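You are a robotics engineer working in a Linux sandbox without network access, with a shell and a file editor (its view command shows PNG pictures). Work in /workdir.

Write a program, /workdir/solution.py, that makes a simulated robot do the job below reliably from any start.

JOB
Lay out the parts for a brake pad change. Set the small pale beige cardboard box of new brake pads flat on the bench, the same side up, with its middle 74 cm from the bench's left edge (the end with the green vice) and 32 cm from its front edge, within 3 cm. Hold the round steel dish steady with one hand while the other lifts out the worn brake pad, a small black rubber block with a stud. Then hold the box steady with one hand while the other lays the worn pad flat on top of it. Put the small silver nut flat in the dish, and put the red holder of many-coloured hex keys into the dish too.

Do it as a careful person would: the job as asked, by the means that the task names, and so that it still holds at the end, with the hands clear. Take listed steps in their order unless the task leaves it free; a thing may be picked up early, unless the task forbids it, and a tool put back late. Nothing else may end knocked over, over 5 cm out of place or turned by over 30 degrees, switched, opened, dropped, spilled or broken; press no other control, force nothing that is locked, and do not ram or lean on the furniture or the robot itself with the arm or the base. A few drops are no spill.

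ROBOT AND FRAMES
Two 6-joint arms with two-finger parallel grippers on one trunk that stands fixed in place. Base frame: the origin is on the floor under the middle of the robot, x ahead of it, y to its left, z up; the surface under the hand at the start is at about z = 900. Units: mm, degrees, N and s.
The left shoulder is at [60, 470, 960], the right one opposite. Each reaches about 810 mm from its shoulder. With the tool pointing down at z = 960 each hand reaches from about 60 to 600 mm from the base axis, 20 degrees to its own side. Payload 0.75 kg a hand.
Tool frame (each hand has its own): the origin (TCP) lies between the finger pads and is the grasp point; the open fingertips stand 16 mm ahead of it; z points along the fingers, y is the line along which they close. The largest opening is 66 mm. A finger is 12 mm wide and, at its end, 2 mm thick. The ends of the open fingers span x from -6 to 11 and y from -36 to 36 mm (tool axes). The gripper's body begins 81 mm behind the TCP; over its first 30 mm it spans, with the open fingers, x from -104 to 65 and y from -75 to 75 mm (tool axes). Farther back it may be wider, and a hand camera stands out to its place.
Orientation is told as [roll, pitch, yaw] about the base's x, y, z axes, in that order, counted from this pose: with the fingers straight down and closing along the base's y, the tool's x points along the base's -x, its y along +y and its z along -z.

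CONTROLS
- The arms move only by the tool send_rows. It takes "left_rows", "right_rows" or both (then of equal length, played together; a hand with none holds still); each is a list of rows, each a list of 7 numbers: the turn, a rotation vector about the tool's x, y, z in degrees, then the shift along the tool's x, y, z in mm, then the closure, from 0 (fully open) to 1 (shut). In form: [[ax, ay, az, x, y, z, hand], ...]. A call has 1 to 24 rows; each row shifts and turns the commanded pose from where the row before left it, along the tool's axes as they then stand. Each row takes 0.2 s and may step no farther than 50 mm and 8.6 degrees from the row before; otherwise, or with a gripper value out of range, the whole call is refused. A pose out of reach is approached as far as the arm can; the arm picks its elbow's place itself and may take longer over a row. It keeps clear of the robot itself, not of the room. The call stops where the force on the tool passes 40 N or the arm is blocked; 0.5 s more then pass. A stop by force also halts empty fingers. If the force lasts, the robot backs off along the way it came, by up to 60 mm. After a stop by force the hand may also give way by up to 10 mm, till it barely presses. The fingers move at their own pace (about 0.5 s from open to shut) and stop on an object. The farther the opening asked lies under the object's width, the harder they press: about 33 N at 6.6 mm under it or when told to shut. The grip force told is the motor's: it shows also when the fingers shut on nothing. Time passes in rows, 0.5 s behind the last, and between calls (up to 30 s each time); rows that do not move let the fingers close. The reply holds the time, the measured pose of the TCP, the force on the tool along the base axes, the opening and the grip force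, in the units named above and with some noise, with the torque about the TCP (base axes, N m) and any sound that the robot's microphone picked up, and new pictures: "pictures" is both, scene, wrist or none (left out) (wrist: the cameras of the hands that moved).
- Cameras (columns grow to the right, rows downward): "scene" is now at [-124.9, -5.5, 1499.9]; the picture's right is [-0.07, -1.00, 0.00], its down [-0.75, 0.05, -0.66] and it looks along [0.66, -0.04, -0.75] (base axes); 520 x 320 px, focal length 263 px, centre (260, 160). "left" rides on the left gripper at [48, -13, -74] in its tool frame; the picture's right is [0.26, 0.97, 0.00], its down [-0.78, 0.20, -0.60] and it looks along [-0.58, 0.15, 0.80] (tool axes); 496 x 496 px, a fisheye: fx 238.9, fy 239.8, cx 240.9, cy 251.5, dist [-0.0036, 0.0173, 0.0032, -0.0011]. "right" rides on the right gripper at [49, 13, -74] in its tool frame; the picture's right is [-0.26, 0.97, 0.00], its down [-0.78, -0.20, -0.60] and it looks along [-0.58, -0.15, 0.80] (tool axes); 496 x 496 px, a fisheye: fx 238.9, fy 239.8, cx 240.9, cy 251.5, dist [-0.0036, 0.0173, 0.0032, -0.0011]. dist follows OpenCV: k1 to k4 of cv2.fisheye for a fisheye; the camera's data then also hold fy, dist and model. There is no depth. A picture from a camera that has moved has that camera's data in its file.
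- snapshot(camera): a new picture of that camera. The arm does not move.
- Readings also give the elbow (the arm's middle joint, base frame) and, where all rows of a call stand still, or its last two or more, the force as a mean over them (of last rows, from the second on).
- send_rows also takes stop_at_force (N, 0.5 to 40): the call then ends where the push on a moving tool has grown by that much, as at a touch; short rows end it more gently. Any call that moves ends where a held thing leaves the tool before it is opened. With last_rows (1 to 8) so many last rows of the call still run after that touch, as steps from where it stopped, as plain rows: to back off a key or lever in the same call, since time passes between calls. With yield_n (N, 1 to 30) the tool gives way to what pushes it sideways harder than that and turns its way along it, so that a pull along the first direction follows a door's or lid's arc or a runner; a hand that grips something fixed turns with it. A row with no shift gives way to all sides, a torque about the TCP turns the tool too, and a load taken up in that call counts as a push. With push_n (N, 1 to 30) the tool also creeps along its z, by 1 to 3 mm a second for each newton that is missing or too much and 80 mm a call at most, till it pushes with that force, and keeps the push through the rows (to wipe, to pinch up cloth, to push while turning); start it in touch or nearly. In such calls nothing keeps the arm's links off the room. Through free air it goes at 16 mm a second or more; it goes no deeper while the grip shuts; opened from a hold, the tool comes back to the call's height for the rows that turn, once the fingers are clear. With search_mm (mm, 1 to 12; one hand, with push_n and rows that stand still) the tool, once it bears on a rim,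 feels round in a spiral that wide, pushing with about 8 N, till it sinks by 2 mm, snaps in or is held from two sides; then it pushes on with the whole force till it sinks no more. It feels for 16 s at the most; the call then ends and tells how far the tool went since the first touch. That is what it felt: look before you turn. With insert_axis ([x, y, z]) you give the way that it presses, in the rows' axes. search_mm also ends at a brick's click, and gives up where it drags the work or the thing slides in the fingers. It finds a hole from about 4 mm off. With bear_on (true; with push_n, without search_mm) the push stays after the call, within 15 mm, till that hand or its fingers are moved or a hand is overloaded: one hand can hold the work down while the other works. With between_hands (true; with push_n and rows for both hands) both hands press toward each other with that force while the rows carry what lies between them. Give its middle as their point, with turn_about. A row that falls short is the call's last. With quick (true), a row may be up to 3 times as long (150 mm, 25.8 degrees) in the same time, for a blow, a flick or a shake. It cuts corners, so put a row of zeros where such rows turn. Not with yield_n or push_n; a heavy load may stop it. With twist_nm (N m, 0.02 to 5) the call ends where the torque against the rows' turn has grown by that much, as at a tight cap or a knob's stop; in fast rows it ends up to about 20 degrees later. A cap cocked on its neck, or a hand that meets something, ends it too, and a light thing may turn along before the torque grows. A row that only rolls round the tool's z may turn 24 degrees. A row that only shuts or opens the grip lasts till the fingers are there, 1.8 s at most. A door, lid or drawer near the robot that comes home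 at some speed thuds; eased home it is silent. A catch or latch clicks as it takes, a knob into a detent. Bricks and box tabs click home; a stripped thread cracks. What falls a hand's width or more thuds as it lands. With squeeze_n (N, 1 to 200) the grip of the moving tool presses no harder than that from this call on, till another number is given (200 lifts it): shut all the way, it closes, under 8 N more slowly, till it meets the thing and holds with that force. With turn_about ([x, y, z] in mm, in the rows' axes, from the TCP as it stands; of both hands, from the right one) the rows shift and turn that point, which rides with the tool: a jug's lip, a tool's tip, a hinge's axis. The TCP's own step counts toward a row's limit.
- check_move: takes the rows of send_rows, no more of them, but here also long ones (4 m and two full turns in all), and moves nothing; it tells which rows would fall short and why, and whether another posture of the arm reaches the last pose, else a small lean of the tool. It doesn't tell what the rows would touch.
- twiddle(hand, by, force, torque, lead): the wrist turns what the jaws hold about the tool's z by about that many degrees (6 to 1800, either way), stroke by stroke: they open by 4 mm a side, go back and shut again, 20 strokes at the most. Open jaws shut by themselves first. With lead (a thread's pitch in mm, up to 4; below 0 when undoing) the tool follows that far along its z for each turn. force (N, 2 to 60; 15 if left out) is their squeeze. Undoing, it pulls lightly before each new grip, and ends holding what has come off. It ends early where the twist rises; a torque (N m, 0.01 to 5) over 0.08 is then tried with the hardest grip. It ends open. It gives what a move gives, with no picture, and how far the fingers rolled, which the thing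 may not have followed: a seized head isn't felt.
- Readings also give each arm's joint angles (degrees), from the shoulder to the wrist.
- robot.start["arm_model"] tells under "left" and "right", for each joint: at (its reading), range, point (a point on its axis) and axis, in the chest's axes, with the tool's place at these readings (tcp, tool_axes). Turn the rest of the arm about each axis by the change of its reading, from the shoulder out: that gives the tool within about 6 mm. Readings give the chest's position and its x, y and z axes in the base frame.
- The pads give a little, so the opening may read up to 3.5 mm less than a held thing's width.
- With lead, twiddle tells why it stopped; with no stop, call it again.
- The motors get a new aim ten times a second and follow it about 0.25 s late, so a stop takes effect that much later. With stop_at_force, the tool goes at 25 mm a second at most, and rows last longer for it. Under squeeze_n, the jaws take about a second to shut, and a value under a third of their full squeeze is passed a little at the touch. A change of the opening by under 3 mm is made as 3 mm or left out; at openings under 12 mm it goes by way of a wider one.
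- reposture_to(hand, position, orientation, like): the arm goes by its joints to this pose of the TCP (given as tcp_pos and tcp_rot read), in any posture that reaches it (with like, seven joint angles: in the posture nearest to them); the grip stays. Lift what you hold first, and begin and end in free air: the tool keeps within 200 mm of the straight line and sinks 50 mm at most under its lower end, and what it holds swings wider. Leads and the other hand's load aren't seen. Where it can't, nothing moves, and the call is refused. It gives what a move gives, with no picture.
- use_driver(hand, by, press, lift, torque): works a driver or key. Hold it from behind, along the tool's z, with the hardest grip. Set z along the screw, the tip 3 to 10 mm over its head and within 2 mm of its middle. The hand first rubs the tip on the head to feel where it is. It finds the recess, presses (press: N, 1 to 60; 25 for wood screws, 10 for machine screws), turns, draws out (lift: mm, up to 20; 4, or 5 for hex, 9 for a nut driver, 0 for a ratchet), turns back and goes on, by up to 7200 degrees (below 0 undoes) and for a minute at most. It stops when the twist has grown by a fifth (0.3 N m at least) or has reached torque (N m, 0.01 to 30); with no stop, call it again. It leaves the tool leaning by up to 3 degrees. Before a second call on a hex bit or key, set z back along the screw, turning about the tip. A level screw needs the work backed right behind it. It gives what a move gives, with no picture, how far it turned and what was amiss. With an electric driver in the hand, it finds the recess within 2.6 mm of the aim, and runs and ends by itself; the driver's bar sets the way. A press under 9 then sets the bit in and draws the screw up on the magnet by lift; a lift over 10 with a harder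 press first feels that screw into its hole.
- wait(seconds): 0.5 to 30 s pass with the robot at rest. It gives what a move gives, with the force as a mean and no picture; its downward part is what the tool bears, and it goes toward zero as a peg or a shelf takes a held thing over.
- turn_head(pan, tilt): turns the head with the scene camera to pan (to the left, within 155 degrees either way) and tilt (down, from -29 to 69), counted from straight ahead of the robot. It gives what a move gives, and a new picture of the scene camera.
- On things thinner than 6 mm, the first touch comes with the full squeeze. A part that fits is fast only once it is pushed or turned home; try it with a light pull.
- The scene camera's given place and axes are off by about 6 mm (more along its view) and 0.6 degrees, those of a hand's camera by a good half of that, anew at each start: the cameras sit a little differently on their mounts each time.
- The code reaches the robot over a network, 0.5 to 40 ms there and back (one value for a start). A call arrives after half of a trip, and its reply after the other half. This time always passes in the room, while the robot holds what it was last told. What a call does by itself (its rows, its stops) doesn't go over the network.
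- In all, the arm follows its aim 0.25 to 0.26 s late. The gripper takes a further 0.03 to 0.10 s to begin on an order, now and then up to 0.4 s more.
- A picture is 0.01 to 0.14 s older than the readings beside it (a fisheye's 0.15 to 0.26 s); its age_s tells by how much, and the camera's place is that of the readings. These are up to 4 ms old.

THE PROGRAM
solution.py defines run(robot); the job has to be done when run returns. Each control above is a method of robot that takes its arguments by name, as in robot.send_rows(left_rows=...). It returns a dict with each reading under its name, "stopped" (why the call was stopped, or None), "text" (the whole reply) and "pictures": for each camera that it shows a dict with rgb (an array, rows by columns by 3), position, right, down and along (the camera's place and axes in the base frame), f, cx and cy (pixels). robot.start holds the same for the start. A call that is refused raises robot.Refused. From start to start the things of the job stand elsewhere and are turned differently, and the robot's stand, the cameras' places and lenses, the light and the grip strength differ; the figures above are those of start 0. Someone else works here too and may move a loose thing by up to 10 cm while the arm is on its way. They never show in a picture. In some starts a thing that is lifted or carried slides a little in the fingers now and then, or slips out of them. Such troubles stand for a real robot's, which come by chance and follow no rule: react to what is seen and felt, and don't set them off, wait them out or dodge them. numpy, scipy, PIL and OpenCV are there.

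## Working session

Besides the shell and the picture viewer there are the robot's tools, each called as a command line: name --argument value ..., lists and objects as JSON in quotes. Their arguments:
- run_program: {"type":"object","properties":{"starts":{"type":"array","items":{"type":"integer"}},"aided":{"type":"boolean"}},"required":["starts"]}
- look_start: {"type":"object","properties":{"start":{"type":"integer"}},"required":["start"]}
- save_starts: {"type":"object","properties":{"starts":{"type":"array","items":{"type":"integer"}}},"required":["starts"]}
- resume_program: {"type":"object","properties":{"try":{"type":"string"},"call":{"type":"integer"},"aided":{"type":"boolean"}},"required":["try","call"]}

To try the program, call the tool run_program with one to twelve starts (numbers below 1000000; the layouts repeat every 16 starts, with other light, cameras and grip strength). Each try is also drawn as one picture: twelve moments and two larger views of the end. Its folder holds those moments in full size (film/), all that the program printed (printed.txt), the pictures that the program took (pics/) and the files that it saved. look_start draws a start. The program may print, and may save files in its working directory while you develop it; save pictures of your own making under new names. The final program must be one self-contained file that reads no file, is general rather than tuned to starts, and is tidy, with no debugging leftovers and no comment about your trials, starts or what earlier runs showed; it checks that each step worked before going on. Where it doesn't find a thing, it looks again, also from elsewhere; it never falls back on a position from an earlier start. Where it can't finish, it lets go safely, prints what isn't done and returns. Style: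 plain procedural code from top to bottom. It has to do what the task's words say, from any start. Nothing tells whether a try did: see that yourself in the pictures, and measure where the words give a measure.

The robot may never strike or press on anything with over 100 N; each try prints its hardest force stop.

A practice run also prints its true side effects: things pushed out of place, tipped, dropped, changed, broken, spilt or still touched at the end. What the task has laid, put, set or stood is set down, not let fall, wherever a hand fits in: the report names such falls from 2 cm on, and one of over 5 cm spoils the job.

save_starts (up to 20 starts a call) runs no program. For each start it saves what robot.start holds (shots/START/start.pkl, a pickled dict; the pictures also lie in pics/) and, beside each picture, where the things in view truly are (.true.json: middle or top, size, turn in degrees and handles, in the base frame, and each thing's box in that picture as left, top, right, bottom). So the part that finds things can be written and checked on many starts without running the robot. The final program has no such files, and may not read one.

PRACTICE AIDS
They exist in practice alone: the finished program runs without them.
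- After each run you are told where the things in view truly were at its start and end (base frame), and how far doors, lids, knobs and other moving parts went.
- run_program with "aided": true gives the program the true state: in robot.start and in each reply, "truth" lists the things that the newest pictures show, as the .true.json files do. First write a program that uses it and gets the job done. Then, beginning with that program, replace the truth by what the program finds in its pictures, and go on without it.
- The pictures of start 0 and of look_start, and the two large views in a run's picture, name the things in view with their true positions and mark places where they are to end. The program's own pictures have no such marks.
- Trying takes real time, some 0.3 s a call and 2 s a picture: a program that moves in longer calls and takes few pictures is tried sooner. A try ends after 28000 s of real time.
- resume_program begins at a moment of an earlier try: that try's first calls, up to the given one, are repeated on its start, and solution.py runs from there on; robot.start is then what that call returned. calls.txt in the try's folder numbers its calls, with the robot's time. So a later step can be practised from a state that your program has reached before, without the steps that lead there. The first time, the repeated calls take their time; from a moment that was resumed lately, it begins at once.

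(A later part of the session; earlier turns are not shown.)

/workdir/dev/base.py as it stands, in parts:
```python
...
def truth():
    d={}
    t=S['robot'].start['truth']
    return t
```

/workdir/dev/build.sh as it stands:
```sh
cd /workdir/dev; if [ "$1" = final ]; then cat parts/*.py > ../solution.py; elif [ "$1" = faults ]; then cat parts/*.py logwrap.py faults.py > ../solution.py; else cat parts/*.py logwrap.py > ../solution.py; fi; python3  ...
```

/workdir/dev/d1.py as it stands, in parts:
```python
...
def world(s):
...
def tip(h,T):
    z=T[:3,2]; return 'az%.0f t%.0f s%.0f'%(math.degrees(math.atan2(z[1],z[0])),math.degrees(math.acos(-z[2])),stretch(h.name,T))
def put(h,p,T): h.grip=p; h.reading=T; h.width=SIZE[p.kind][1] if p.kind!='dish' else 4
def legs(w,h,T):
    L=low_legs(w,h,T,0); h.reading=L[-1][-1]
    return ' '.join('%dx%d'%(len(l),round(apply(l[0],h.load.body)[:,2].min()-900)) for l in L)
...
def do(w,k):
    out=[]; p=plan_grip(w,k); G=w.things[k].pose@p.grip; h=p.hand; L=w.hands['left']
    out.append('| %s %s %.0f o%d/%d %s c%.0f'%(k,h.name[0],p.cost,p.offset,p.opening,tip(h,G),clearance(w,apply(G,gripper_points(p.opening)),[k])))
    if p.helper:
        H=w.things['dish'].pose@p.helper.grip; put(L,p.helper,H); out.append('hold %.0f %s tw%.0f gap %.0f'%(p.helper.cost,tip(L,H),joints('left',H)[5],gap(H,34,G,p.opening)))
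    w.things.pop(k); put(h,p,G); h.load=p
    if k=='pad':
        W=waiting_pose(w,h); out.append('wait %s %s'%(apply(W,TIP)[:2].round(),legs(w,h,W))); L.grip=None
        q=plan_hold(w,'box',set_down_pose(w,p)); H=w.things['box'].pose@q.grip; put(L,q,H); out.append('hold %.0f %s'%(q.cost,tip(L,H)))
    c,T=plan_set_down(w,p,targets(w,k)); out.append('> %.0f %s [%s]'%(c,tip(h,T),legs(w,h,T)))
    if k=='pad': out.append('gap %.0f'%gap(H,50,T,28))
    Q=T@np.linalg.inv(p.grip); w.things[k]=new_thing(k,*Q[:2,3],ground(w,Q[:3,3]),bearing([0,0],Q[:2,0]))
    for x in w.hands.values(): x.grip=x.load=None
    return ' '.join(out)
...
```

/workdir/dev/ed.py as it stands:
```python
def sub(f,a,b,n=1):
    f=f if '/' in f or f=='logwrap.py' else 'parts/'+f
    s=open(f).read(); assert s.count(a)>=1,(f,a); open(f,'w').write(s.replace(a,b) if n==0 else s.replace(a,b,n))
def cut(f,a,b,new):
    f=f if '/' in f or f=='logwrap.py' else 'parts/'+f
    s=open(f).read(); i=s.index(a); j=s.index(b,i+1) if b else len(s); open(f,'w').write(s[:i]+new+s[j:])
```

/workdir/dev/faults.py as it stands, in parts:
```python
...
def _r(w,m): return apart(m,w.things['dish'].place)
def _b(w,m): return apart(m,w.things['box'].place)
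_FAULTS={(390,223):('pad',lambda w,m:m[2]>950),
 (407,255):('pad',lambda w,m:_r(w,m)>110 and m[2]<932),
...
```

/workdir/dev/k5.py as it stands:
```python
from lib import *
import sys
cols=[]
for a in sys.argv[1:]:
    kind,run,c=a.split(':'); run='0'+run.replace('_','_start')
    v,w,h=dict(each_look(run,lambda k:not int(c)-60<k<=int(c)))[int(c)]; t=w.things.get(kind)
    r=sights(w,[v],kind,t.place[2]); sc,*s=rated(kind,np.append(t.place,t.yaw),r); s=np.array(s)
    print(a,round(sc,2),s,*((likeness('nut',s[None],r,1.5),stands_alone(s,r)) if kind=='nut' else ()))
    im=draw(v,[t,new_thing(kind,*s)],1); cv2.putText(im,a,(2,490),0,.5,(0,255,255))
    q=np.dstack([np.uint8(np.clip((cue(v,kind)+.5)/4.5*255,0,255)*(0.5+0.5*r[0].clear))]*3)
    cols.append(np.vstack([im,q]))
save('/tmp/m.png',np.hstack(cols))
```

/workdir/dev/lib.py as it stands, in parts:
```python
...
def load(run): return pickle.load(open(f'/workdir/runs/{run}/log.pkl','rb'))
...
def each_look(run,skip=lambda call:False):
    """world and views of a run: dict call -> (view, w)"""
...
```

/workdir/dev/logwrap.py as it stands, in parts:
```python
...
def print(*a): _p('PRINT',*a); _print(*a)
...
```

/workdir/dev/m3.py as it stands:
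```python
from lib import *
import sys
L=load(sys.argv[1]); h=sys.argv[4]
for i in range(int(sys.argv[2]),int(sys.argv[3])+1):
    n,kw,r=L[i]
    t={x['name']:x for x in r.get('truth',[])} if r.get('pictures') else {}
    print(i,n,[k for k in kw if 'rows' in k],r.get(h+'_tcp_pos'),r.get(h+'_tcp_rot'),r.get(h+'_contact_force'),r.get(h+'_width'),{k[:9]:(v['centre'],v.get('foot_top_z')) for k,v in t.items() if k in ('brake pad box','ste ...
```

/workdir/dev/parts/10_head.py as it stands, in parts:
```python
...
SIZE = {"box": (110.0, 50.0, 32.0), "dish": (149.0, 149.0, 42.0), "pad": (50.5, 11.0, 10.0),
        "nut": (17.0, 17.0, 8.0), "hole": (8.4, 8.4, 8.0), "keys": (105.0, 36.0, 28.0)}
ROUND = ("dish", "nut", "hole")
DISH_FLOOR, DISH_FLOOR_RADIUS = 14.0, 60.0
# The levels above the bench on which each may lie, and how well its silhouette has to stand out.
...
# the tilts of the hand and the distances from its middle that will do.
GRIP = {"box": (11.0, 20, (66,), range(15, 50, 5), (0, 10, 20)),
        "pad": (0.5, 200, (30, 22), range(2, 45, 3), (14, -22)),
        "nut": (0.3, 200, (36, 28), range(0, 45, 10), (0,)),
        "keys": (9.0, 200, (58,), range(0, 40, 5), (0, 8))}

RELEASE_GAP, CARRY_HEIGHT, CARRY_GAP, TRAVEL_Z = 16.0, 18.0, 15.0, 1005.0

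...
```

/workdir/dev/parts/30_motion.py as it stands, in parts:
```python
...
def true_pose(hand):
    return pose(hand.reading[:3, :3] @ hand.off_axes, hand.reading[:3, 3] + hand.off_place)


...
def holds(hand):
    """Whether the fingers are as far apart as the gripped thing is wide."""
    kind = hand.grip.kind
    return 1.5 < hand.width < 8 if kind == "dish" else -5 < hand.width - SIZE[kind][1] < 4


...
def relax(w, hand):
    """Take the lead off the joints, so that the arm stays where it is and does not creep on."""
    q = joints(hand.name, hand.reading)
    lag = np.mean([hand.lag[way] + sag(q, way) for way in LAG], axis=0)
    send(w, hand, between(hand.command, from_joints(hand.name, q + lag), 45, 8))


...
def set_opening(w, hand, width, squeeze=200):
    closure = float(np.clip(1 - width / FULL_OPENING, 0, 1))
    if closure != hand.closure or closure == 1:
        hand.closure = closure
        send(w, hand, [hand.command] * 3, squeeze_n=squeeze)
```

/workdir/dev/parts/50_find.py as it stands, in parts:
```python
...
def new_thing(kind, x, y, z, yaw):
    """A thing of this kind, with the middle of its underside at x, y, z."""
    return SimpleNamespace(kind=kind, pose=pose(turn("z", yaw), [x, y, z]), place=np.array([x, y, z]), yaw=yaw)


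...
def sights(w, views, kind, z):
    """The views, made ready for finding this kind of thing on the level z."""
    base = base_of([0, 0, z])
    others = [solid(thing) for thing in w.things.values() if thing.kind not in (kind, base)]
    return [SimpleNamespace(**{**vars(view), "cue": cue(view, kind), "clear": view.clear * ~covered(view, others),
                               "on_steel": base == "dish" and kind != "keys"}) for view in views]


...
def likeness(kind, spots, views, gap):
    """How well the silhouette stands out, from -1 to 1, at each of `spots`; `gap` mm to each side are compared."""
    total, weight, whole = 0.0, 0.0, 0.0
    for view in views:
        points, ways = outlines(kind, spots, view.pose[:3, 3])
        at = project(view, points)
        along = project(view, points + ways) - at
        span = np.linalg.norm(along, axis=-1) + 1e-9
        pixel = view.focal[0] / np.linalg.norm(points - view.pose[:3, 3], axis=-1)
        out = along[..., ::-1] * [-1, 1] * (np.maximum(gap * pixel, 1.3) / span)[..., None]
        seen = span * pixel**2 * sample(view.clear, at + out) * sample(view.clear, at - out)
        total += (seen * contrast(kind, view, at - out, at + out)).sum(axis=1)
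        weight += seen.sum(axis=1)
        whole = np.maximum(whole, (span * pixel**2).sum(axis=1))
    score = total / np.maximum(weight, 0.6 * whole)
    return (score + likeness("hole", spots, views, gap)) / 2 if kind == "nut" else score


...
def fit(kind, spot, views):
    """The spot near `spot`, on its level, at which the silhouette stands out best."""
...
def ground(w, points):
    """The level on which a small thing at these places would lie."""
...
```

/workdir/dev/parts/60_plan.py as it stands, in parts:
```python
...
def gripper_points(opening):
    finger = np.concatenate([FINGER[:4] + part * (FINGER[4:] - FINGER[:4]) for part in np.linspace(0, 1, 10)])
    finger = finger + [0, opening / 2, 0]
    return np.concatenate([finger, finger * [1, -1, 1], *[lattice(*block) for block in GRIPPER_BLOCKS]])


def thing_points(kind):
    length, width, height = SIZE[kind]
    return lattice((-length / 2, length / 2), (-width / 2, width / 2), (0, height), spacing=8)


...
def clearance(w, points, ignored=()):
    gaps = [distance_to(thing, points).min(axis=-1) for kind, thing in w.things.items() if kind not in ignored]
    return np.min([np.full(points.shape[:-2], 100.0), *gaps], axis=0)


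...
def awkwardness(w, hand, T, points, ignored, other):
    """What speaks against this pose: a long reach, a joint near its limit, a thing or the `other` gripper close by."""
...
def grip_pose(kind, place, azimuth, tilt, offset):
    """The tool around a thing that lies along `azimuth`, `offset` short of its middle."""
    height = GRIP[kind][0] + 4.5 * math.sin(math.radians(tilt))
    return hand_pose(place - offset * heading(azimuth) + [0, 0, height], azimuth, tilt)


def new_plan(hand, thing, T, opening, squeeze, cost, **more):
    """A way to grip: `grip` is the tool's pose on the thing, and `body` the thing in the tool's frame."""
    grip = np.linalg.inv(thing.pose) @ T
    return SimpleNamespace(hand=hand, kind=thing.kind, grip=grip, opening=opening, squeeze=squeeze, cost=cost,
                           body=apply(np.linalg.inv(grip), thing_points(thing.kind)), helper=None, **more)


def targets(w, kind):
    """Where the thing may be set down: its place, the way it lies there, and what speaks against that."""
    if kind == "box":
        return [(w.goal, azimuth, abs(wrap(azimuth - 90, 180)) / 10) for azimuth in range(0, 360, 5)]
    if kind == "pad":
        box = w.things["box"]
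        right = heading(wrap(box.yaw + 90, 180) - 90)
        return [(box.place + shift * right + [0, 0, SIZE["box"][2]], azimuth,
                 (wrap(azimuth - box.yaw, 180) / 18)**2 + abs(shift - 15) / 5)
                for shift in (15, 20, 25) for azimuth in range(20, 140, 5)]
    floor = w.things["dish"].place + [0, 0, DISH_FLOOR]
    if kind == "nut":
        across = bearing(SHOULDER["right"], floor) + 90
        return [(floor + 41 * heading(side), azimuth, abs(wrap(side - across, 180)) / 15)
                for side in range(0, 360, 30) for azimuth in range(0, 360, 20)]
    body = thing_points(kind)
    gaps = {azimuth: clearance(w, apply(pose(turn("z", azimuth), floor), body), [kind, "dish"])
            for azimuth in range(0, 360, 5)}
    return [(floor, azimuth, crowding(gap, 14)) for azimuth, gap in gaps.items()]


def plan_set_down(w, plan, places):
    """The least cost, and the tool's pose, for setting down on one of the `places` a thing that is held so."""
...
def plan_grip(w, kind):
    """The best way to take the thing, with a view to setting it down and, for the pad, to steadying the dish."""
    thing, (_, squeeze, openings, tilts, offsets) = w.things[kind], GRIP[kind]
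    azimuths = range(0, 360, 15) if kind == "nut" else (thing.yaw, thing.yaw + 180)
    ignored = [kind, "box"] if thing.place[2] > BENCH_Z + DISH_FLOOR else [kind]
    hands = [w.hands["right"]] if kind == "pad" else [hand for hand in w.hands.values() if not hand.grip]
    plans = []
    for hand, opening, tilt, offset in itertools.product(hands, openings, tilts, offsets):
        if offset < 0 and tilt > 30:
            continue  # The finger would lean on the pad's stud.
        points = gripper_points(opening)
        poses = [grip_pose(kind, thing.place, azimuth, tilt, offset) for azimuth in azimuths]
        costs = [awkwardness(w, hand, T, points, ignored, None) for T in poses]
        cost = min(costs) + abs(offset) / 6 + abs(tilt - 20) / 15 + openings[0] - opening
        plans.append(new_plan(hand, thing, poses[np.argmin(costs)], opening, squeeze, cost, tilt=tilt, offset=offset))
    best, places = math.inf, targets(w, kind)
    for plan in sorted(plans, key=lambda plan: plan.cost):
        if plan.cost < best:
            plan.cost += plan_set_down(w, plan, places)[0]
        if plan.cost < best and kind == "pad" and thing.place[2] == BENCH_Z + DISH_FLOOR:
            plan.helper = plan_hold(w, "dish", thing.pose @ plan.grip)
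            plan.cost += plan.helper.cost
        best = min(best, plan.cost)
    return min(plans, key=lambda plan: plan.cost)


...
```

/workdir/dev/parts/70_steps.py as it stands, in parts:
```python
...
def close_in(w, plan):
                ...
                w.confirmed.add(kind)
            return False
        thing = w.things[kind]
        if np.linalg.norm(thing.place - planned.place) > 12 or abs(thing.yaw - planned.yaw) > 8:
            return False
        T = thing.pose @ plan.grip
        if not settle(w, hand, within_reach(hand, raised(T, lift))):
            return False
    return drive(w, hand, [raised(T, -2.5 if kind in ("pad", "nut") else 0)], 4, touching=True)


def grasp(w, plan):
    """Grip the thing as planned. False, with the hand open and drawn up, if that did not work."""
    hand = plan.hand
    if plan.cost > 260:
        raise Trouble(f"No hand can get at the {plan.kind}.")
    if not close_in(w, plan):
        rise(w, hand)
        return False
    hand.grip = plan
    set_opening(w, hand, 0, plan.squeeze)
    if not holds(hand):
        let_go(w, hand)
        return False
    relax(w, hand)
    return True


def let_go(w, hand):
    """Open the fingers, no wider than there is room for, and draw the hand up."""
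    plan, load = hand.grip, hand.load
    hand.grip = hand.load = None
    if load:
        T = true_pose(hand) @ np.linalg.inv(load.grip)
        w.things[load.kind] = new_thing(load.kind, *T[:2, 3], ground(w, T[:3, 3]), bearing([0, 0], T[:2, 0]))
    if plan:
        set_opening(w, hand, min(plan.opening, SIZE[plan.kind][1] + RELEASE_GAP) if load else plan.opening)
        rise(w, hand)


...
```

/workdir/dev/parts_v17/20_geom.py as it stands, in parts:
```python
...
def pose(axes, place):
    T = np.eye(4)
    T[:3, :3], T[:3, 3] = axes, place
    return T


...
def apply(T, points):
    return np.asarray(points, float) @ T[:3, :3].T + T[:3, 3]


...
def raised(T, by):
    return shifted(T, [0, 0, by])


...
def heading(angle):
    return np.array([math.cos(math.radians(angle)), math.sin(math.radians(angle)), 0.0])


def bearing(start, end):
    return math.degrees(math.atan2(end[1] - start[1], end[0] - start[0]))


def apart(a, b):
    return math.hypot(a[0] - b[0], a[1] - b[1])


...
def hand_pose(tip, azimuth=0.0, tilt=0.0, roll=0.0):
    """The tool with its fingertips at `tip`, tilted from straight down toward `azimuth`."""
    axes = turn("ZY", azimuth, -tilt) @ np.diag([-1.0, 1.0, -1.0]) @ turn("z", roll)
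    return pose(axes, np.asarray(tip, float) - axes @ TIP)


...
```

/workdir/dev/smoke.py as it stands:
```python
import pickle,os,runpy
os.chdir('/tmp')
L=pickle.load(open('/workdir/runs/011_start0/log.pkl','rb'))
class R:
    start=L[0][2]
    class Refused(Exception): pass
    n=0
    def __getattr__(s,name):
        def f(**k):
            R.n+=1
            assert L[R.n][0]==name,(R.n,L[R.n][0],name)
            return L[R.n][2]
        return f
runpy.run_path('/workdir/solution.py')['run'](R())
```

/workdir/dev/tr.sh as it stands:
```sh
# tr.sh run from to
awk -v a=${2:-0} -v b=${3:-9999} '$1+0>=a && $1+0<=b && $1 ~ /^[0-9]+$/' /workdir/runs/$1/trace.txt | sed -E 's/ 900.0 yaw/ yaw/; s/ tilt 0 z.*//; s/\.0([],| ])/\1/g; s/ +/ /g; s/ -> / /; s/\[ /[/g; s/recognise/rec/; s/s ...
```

```bash
cd /workdir/dev; python3 m3.py 018_start48 56 75 left | cut -c1-200; W=150 sh tr.sh 018_start48 56 64; python3 m3.py 018_start61 56 68 left | cut -c1-200; python3 k5.py keys:18_54:162 keys:18_54:166 keys:18_54:180 keys:18_54:144
```

```text
56 snapshot [] None None None None {'brake pad': ([552.0, 55.0, 916.0], [900.0, 932.0]), 'steel par': ([420.0, -20.0, 921.0], [900.0, 942.0])}
57 send_rows ['left_rows'] [424.4, 57.5, 975.2] [-25.9, 0.1, -2.0] [1.5, -1.5, 6.4] 33.8 {}
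58 send_rows ['left_rows'] [424.4, 58.5, 970.5] [-25.5, 0.4, -1.5] [-9.5, 6.8, -1.1] 33.8 {}
59 wait [] [424.5, 58.6, 970.4] [-25.4, 0.4, -1.5] [-8.5, 7.5, -1.3] 33.8 {}
60 snapshot [] None None None None {'brake pad': ([552.0, 55.0, 916.0], [900.0, 932.0]), 'steel par': ([420.0, -20.0, 921.0], [900.0, 942.0])}
61 send_rows ['left_rows'] [426.1, 58.9, 951.3] [-25.5, 0.0, -0.9] [2.4, -1.3, 6.4] 33.8 {}
62 send_rows ['left_rows'] [424.7, 57.6, 946.7] [-25.8, 0.0, -1.8] [3.1, -2.1, 5.6] 33.8 {}
63 send_rows ['left_rows'] [424.6, 57.9, 943.1] [-25.7, 0.4, -1.8] [4.9, -3.3, 5.8] 3.9 {}
64 send_rows ['left_rows'] [424.7, 57.7, 943.2] [-25.8, 0.4, -1.9] [10.6, -9.4, 4.3] 4.2 {}
65 send_rows ['right_rows'] [424.5, 57.7, 943.4] [-25.9, 0.4, -1.9] [6.9, -5.5, 1.6] 4.2 {}
66 send_rows ['right_rows'] [424.5, 57.7, 943.4] [-25.9, 0.4, -1.9] [5.3, -4.8, 1.2] 4.2 {}
67 send_rows ['right_rows'] [424.4, 57.7, 943.4] [-25.9, 0.4, -1.9] [6.1, -4.5, 1.5] 4.2 {}
68 wait [] [424.4, 57.7, 943.4] [-25.9, 0.4, -1.9] [6.1, -5.2, 0.9] 4.2 {}
69 snapshot [] None None None None {'brake pad': ([552.0, 55.0, 916.0], [900.0, 932.0]), 'steel par': ([419.0, -21.0, 924.0], [897.0, 952.0])}
70 send_rows ['right_rows'] [424.4, 57.8, 943.5] [-25.9, 0.4, -1.8] [4.7, -4.7, 0.3] 4.2 {}
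71 wait [] [424.3, 57.8, 943.5] [-25.9, 0.3, -1.8] [4.4, -3.4, 0.9] 4.2 {}
72 snapshot [] None None None None {'brake pad': ([552.0, 55.0, 916.0], [900.0, 932.0]), 'steel par': ([419.0, -21.0, 924.0], [897.0, 951.0])}
73 send_rows ['right_rows'] [423.9, 57.8, 944.2] [-26.0, 0.3, -1.9] [1.3, -1.7, 0.8] 4.4 {}
74 send_rows ['right_rows'] [423.9, 57.8, 944.3] [-26.0, 0.3, -1.9] [2.2, -1.9, -0.7] 4.4 {}
75 send_rows ['left_rows'] [423.9, 57.8, 944.4] [-26.0, 0.3, -1.9] [-4.1, 2.5, -2.7] 34.3 {}
 56 look left off [0.7 -3.6 -1.2] [-0.6 -1.1 -1.3] tip [421.4 46.9 995. ] 
 56 rec 0.88 dish 422.2 -20.9 yaw 0 | true [420, -20] yaw -90.0
 58 settle 2 calls miss [-0.4 0. -1.2] stretch 529 
 60 look left off [1.4 -3.9 -1.1] [-0.5 -0.8 -1.3] tip [422.5 48. 954.8] 
 60 rec 0.95 dish 422.7 -21.2 yaw 0 | true [420, -20] yaw -90.0
 61 settle 1 calls miss [1.6 0.4 1.7] stretch 522 
 62 drive touch miss [0. -0.9 0.1] F [3.1, -2.1, 5.6] 
 63 open left 0: 3.9 force 7.8 
 64 close_in pad right cost 38.2 [423. -33.8 916.9] az 90 tilt 32 tw -270 offset 14 open 30
56 snapshot [] None None None None {'brake pad': ([554.0, 55.0, 916.0], [900.0, 932.0]), 'steel par': ([420.0, -20.0, 921.0], [900.0, 942.0])}
57 send_rows ['left_rows'] [421.3, 52.9, 966.0] [-21.6, -2.7, -0.6] [18.2, -16.9, 1.8] 33.8 {}
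58 wait [] [421.1, 53.0, 966.0] [-21.6, -2.7, -0.6] [17.0, -15.6, 1.4] 33.8 {}
59 snapshot [] None None None None {'brake pad': ([554.0, 55.0, 916.0], [900.0, 932.0]), 'steel par': ([420.0, -20.0, 921.0], [900.0, 942.0])}
60 send_rows ['left_rows'] [420.6, 52.2, 941.4] [-21.7, -3.0, -1.4] [1.5, -1.7, 5.7] 33.8 {}
61 send_rows ['left_rows'] [419.4, 50.3, 940.4] [-22.2, -2.6, -1.3] [1.7, -1.3, 6.2] 33.8 {}
62 send_rows ['left_rows'] [420.0, 51.2, 936.4] [-21.8, -2.6, -1.3] [4.9, -3.8, 6.0] 4.0 {}
63 send_rows ['left_rows'] [419.9, 51.3, 936.4] [-21.8, -2.5, -1.2] [0.4, -1.6, -3.6] 4.0 {}
64 send_rows ['right_rows'] [419.6, 51.3, 936.6] [-21.9, -2.5, -1.2] [7.3, -7.1, 0.4] 4.0 {}
65 send_rows ['right_rows'] [419.6, 51.3, 936.6] [-21.9, -2.5, -1.2] [7.1, -6.8, 0.9] 4.0 {}
66 wait [] [419.5, 51.3, 936.7] [-21.9, -2.5, -1.2] [7.1, -6.9, 0.1] 4.0 {}
67 snapshot [] None None None None {'brake pad': ([554.0, 55.0, 916.0], [900.0, 932.0]), 'steel par': ([419.0, -21.0, 924.0], [898.0, 950.0])}
68 send_rows ['right_rows'] [419.5, 51.2, 937.0] [-21.9, -2.5, -1.2] [5.8, -4.6, -0.2] 4.2 {}
keys:18_54:162 0.0 [ 440.27  -36.48  914.   -185.15]
keys:18_54:166 0.46 [ 447.48 -152.78  900.   -163.71]
keys:18_54:180 0.56 [ 456.58 -150.39  900.     16.12]
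keys:18_54:144 0.85 [ 494.58 -203.86  900.    164.43]
```

View /tmp/m.png

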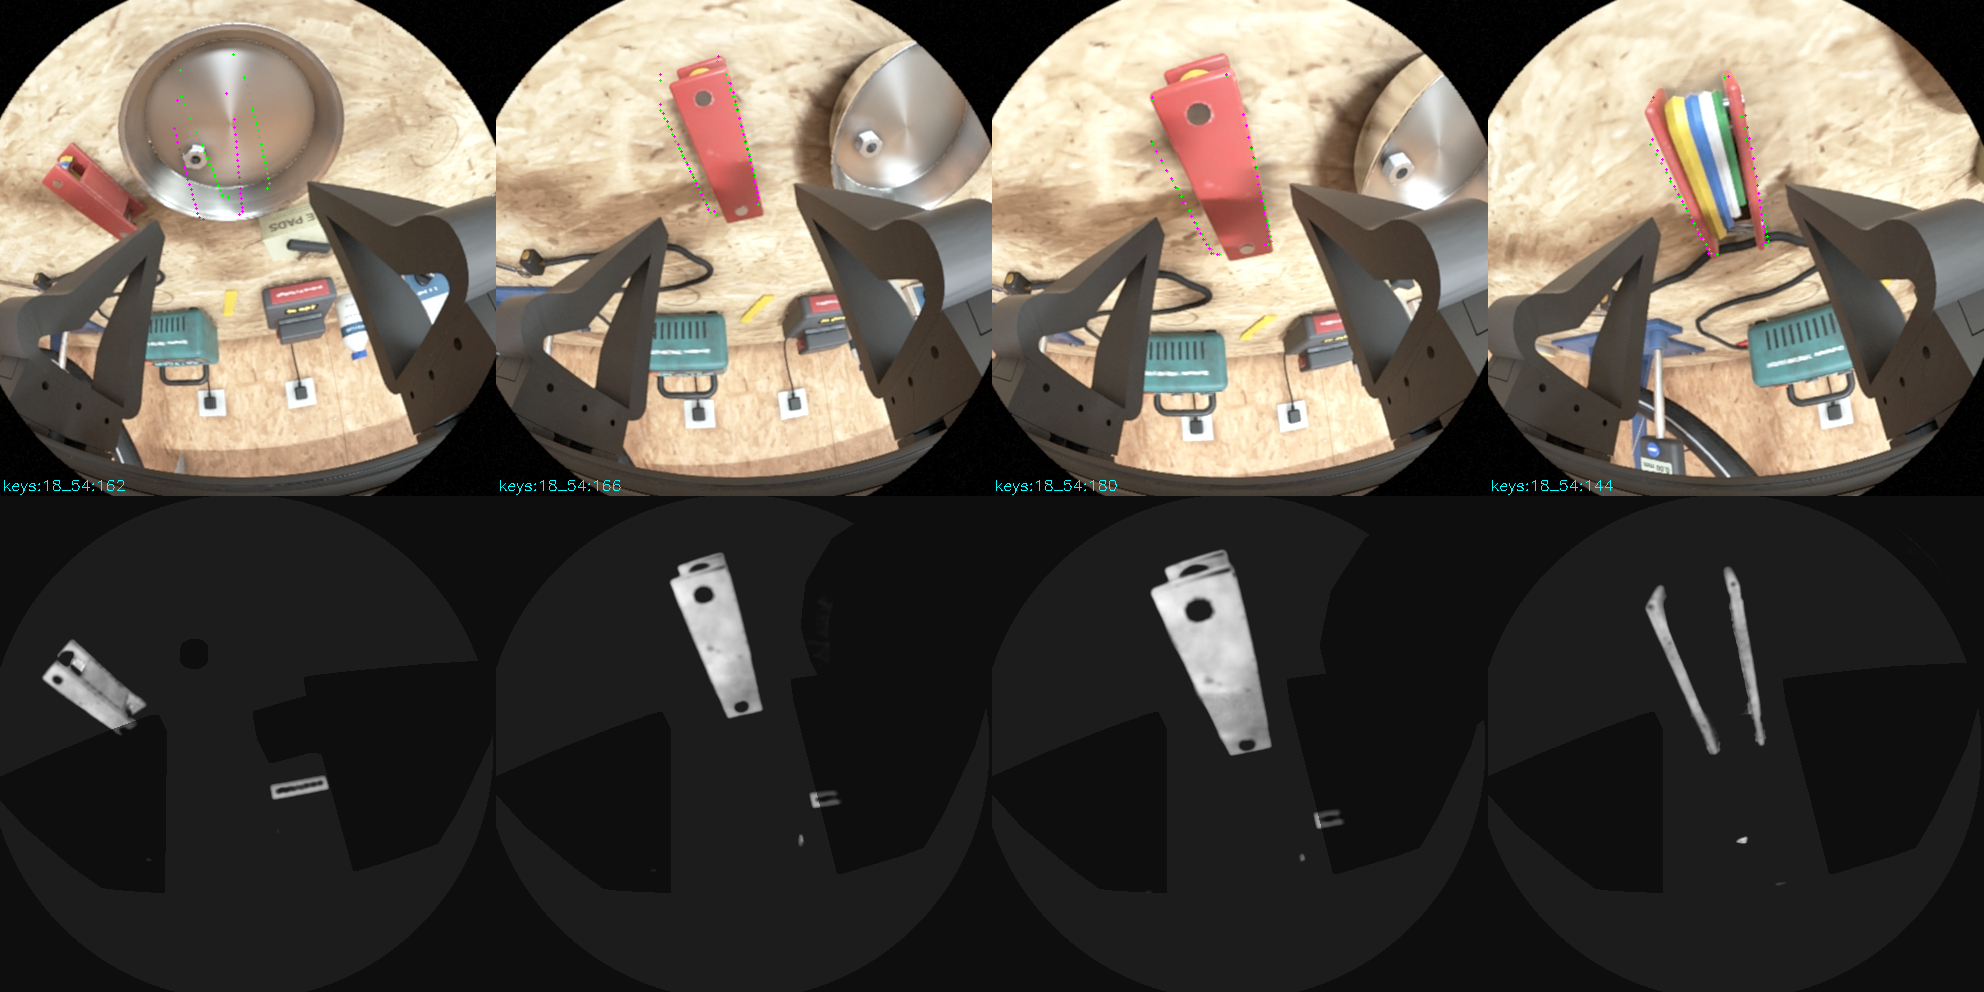

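```bash
cd /workdir/dev; export OMP_NUM_THREADS=1 OPENBLAS_NUM_THREADS=1; cat > m5.py <<'EOF'
from lib import *
V=dict(each_look('018_start54',lambda c:not 160<c<200))
for c,(v,w,h) in V.items():
    q=w.truth.get('hex key set')
    if not q: continue
    ready=sights(w,[v],'keys',900); out=[]
    for size in [(105,28,36),(105,24,36),(105,22,36),(105,20,36),(108,22,36)]:
        SIZE['x']=size
        sp=fit('x',np.array([*q['centre'][:2],900,q['yaw']]),ready); out.append('%.2f(%.0f,%.0f)'%(likeness('x',sp[None],ready,1.5)[0],*(sp[:2]-q['centre'][:2])))
    print(c,q['centre'],q['size'],q['tilt'],*out)
EOF
python3 m5.py
```

```text
162 [448.0, -151.0, 918.0] [105.0, 36.0, 28.0] 90 0.58(-1,8) 0.86(1,4) 0.88(1,4) 0.87(1,4) 0.88(2,4)
166 [448.0, -151.0, 918.0] [105.0, 36.0, 28.0] 90 0.86(1,4) 0.86(0,4) 0.69(1,3) 0.62(2,1) 0.68(2,3)
170 [448.0, -151.0, 918.0] [105.0, 36.0, 28.0] 90 0.87(1,4) 0.89(1,4) 0.68(1,3) 0.60(2,1) 0.67(2,3)
173 [448.0, -151.0, 918.0] [105.0, 36.0, 28.0] 90 0.70(1,2) 0.64(0,2) 0.58(-0,6) 0.80(-1,6) 0.58(1,6)
177 [448.0, -151.0, 918.0] [105.0, 36.0, 28.0] 90 0.86(1,4) 0.91(0,4) 0.52(-0,5) 0.61(1,1) 0.66(2,3)
180 [448.0, -151.0, 918.0] [105.0, 36.0, 28.0] 90 0.83(1,3) 0.92(0,4) 0.56(0,5) 0.65(1,1) 0.55(2,6)
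188 [448.0, -150.0, 918.0] [105.0, 36.0, 28.0] 90 0.88(0,4) 0.82(1,4) 0.67(1,3) 0.63(2,2) 0.67(2,4)
191 [448.0, -150.0, 918.0] [105.0, 36.0, 28.0] 90 0.79(1,5) 0.92(0,4) 0.55(-0,6) 0.65(1,2) 0.68(3,4)
199 [450.0, -153.0, 918.0] [105.0, 36.0, 28.0] 90 0.85(0,4) 0.88(-0,4) 0.72(1,4) 0.60(1,2) 0.72(2,4)
```

```bash
cd /workdir/dev; export OMP_NUM_THREADS=1 OPENBLAS_NUM_THREADS=1; cp -r parts parts_v18; cat > /tmp/e.py <<'EOF'
from ed import *
sub('10_head.py','''"keys": (105.0, 36.0, 28.0)}
ROUND = ("dish", "nut", "hole")
''','''"keys": (105.0, 36.0, 28.0),
        "tipped keys": (105.0, 26.0, 36.0)}
ROUND, LOW = ("dish", "nut", "hole"), ("pad", "nut")
''')
sub('10_head.py','range(15, 50, 5), (0, 10, 20)),','range(15, 55, 5), (0, 10, 20, 42)),')
sub('10_head.py','''(0, 8))}
''','''(0, 8))}
HELD_WIDTH = {"dish": (1.5, 8), "box": (45, 54), "pad": (6, 15), "nut": (12, 21), "keys": (21, 40)}
''')
sub('30_motion.py','''    kind = hand.grip.kind
    return 1.5 < hand.width < 8 if kind == "dish" else -5 < hand.width - SIZE[kind][1] < 4
''','''    least, most = HELD_WIDTH[hand.grip.kind]
    return least < hand.width < most
''')
sub('50_find.py','''"on_steel": base == "dish" and kind != "keys"}) for view in views]''','''"on_steel": base == "dish" and kind != "keys", "may_be_tipped": kind in w.anywhere})
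            for view in views]''')
sub('50_find.py','''    return (score + likeness("hole", spots, views, gap)) / 2 if kind == "nut" else score
''','''    if kind == "keys" and views[0].may_be_tipped:
        return np.maximum(score, likeness("tipped keys", spots, views, gap))
    return (score + likeness("hole", spots, views, gap)) / 2 if kind == "nut" else score
''')
cut('60_plan.py','def new_plan(','def targets(','''def new_plan(hand, thing, T, opening, squeeze, cost, **more):
    """A way to grip; `grip` is the tool's pose on the thing."""
    return SimpleNamespace(hand=hand, kind=thing.kind, grip=np.linalg.inv(thing.pose) @ T, opening=opening,
                           squeeze=squeeze, cost=cost, helper=None, **more)


''')
cut('60_plan.py','''        points = gripper_points(opening)
        poses = [grip_pose(kind, thing.place, azimuth, tilt, offset)''','''    best, places = math.inf, targets''','''        # A grip at the very end may be askew, which reaches farther: the thing comes into line as the fingers shut.
        ways = list(itertools.product(azimuths, (0, 12, -12) if offset > 30 else (0,)))
        poses = [grip_pose(kind, thing.place - offset * heading(azimuth), azimuth + skew, tilt, 0)
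                 for azimuth, skew in ways]
        points = gripper_points(opening)
        costs = [abs(skew) + awkwardness(w, hand, T, points, ignored, None) for T, (_, skew) in zip(poses, ways)]
        cost = min(costs) + abs(offset) / 6 + 8 * (offset > 30) + abs(tilt - 20) / 15 + openings[0] - opening
        body = apply(np.linalg.inv(grip_pose(kind, np.zeros(3), 0, tilt, offset)), thing_points(kind))
        plans.append(new_plan(hand, thing, poses[np.argmin(costs)], opening, squeeze, cost,
                              tilt=tilt, offset=offset, body=body))
''')
sub('60_plan.py','''    """The best way to take the thing, with a view to setting it down and, for the pad, to steadying the dish."""
''','''    """The best way to take the thing, with a view to setting it down and, for the pad, to steadying the dish.

    The plan's `body` holds the points of the thing in the tool's frame.
    """
''')
sub('70_steps.py','''[raised(T, -2.5 if kind in ("pad", "nut") else 0)]''','''[raised(T, -2.5 if kind in LOW else 0)]''')
sub('70_steps.py','''    hand.grip = plan
    set_opening(w, hand, 0, plan.squeeze)
    if not holds(hand):
        let_go(w, hand)
        return False
    relax(w, hand)
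    return True
''','''    if plan.kind not in LOW:
        relax(w, hand)
    hand.grip = plan
    set_opening(w, hand, 0, plan.squeeze)
    if not holds(hand):
        let_go(w, hand)
    return hand.grip is not None
''')
sub('70_steps.py','''        T = true_pose(hand) @ np.linalg.inv(load.grip)
        w.things[load.kind] = new_thing(load.kind, *T[:2, 3], ground(w, T[:3, 3]), bearing([0, 0], T[:2, 0]))
''','''        T = true_pose(hand)
        middle = apply(T, load.body.mean(axis=0))
        w.things[load.kind] = new_thing(load.kind, *middle[:2], ground(w, middle), bearing([0, 0], T[:2, 1]) - 90)
''')
EOF
PYTHONPATH=. python3 /tmp/e.py; cat > m6.py <<'EOF'
from d1 import *
w=world(12); w.goal=np.array([553,58,900.]); w.things.pop('pad')
w.hands['right'].grip=SimpleNamespace(kind='pad'); w.hands['right'].reading=hand_pose((467,-132,958),50,32); w.hands['right'].width=11
for r in (60,100):
  for a in range(0,360,30):
    p=w.goal+r*heading(a); w.things['box']=new_thing('box',*p,99)
    if clearance(w,apply(w.things['box'].pose,thing_points('box')),['box'])<3: print(r,a,'blocked'); continue
    q=plan_grip(w,'box'); G=w.things['box'].pose@q.grip; h=q.hand
    s='%d %d %s cost %.0f o%d %s'%(r,a,p[:2].round(),q.cost,q.offset,tip(h,G))
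    if q.cost<260:
        b=w.things.pop('box'); put(h,q,G); h.load=q; c,T=plan_set_down(w,q,targets(w,'box')); s+=' > %.0f %s [%s]'%(c,tip(h,T),legs(w,h,T)); h.grip=h.load=None
    print(s)
EOF
python3 m6.py; python3 k5.py keys:18_54:166 keys:18_54:180 keys:18_54:144 keys:18_54:173
```

```text
60 0 [613.  58.] cost 11 o20 az-81 t50 s581 > 1 az-90 t50 s552 [6x18]
60 30 [605.  88.] cost 5 o0 az-81 t50 s573 > 1 az-90 t50 s561 [6x18]
60 60 [583. 110.] cost 4 o0 az-81 t40 s563 > 1 az-80 t40 s559 [7x18]
60 90 [553. 118.] cost 3 o0 az-81 t40 s533 > 1 az-80 t40 s559 [7x18]
60 120 [523. 110.] cost 4 o0 az-81 t40 s511 > 1 az-80 t40 s559 [7x18]
60 150 [501.  88.] cost 3 o0 az-81 t40 s502 > 1 az-80 t40 s559 [3x58 5x18]
60 180 blocked
60 210 blocked
60 240 [523.   6.] cost 20 o42 az-81 t50 s513 > 1 az-90 t50 s543 [3x58 5x18]
60 270 [553.  -2.] cost 5 o0 az-81 t50 s570 > 1 az-90 t50 s561 [6x18]
60 300 [583.   6.] cost 10 o20 az-81 t50 s578 > 1 az-90 t50 s552 [6x18]
60 330 [605.  28.] cost 14 o20 az-81 t50 s586 > 1 az-90 t50 s552 [6x18]
100 0 [653.  58.] cost 37 o42 az-69 t50 s579 > 1 az-90 t50 s543 [9x18]
100 30 [640. 108.] cost 21 o20 az-81 t50 s588 > 1 az-90 t50 s552 [10x18]
100 60 [603. 145.] cost 4 o0 az-81 t45 s560 > 1 az-85 t45 s558 [10x18]
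100 90 [553. 158.] cost 4 o0 az-81 t40 s518 > 1 az-80 t40 s559 [10x18]
100 120 [503. 145.] cost 4 o0 az-81 t40 s479 > 1 az-80 t40 s559 [10x18]
100 150 [466. 108.] cost 4 o0 az-81 t35 s476 > 2 az-75 t35 s564 [6x58 5x18]
100 180 blocked
100 210 blocked
100 240 blocked
100 270 [553. -42.] cost 16 o20 az-81 t50 s578 > 1 az-90 t50 s552 [2x30 9x18]
100 300 [603. -29.] cost 33 o42 az-69 t50 s575 > 1 az-90 t50 s543 [10x18]
100 330 [640.   8.] cost 38 o42 az-69 t50 s588 > 1 az-90 t50 s543 [9x18]
keys:18_54:166 0.9 [ 448.38 -147.2   900.   -163.38]
keys:18_54:180 0.91 [ 448.57 -147.51  900.     16.8 ]
keys:18_54:144 0.85 [ 494.58 -203.86  900.    164.43]Traceback (most recent call last):
  File "/workdir/dev/k5.py", line 7, in <module>
    r=sights(w,[v],kind,t.place[2]); sc,*s=rated(kind,np.append(t.place,t.yaw),r); s=np.array(s)
                        ^^^^^^^
AttributeError: 'NoneType' object has no attribute 'place'
```

```bash
cd /workdir/dev; cp faults.py faults_all.py; python3 - <<'EOF'
s=open('faults.py').read()
i=s.index('_FAULTS='); j=s.index('_armed=')
s=s[:i]+'''_FAULTS={(414,165):('keys',lambda w,m:_r(w,m)<62),
 (418,176):('box',lambda w,m:apart(m,w.goal)<110),
 (486,216):('keys',lambda w,m:_r(w,m)<20),
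 (424,170):('keys',lambda w,m:_r(w,m)<90)}
'''+s[j:]
open('faults.py','w').write(s)
EOF
sh build.sh; python3 smoke.py | tail -1;  sh build.sh faults
```

```text
1525 ../solution.py
CRASH AssertionError((37, 'wait', 'send_rows'))
1549 ../solution.py
```

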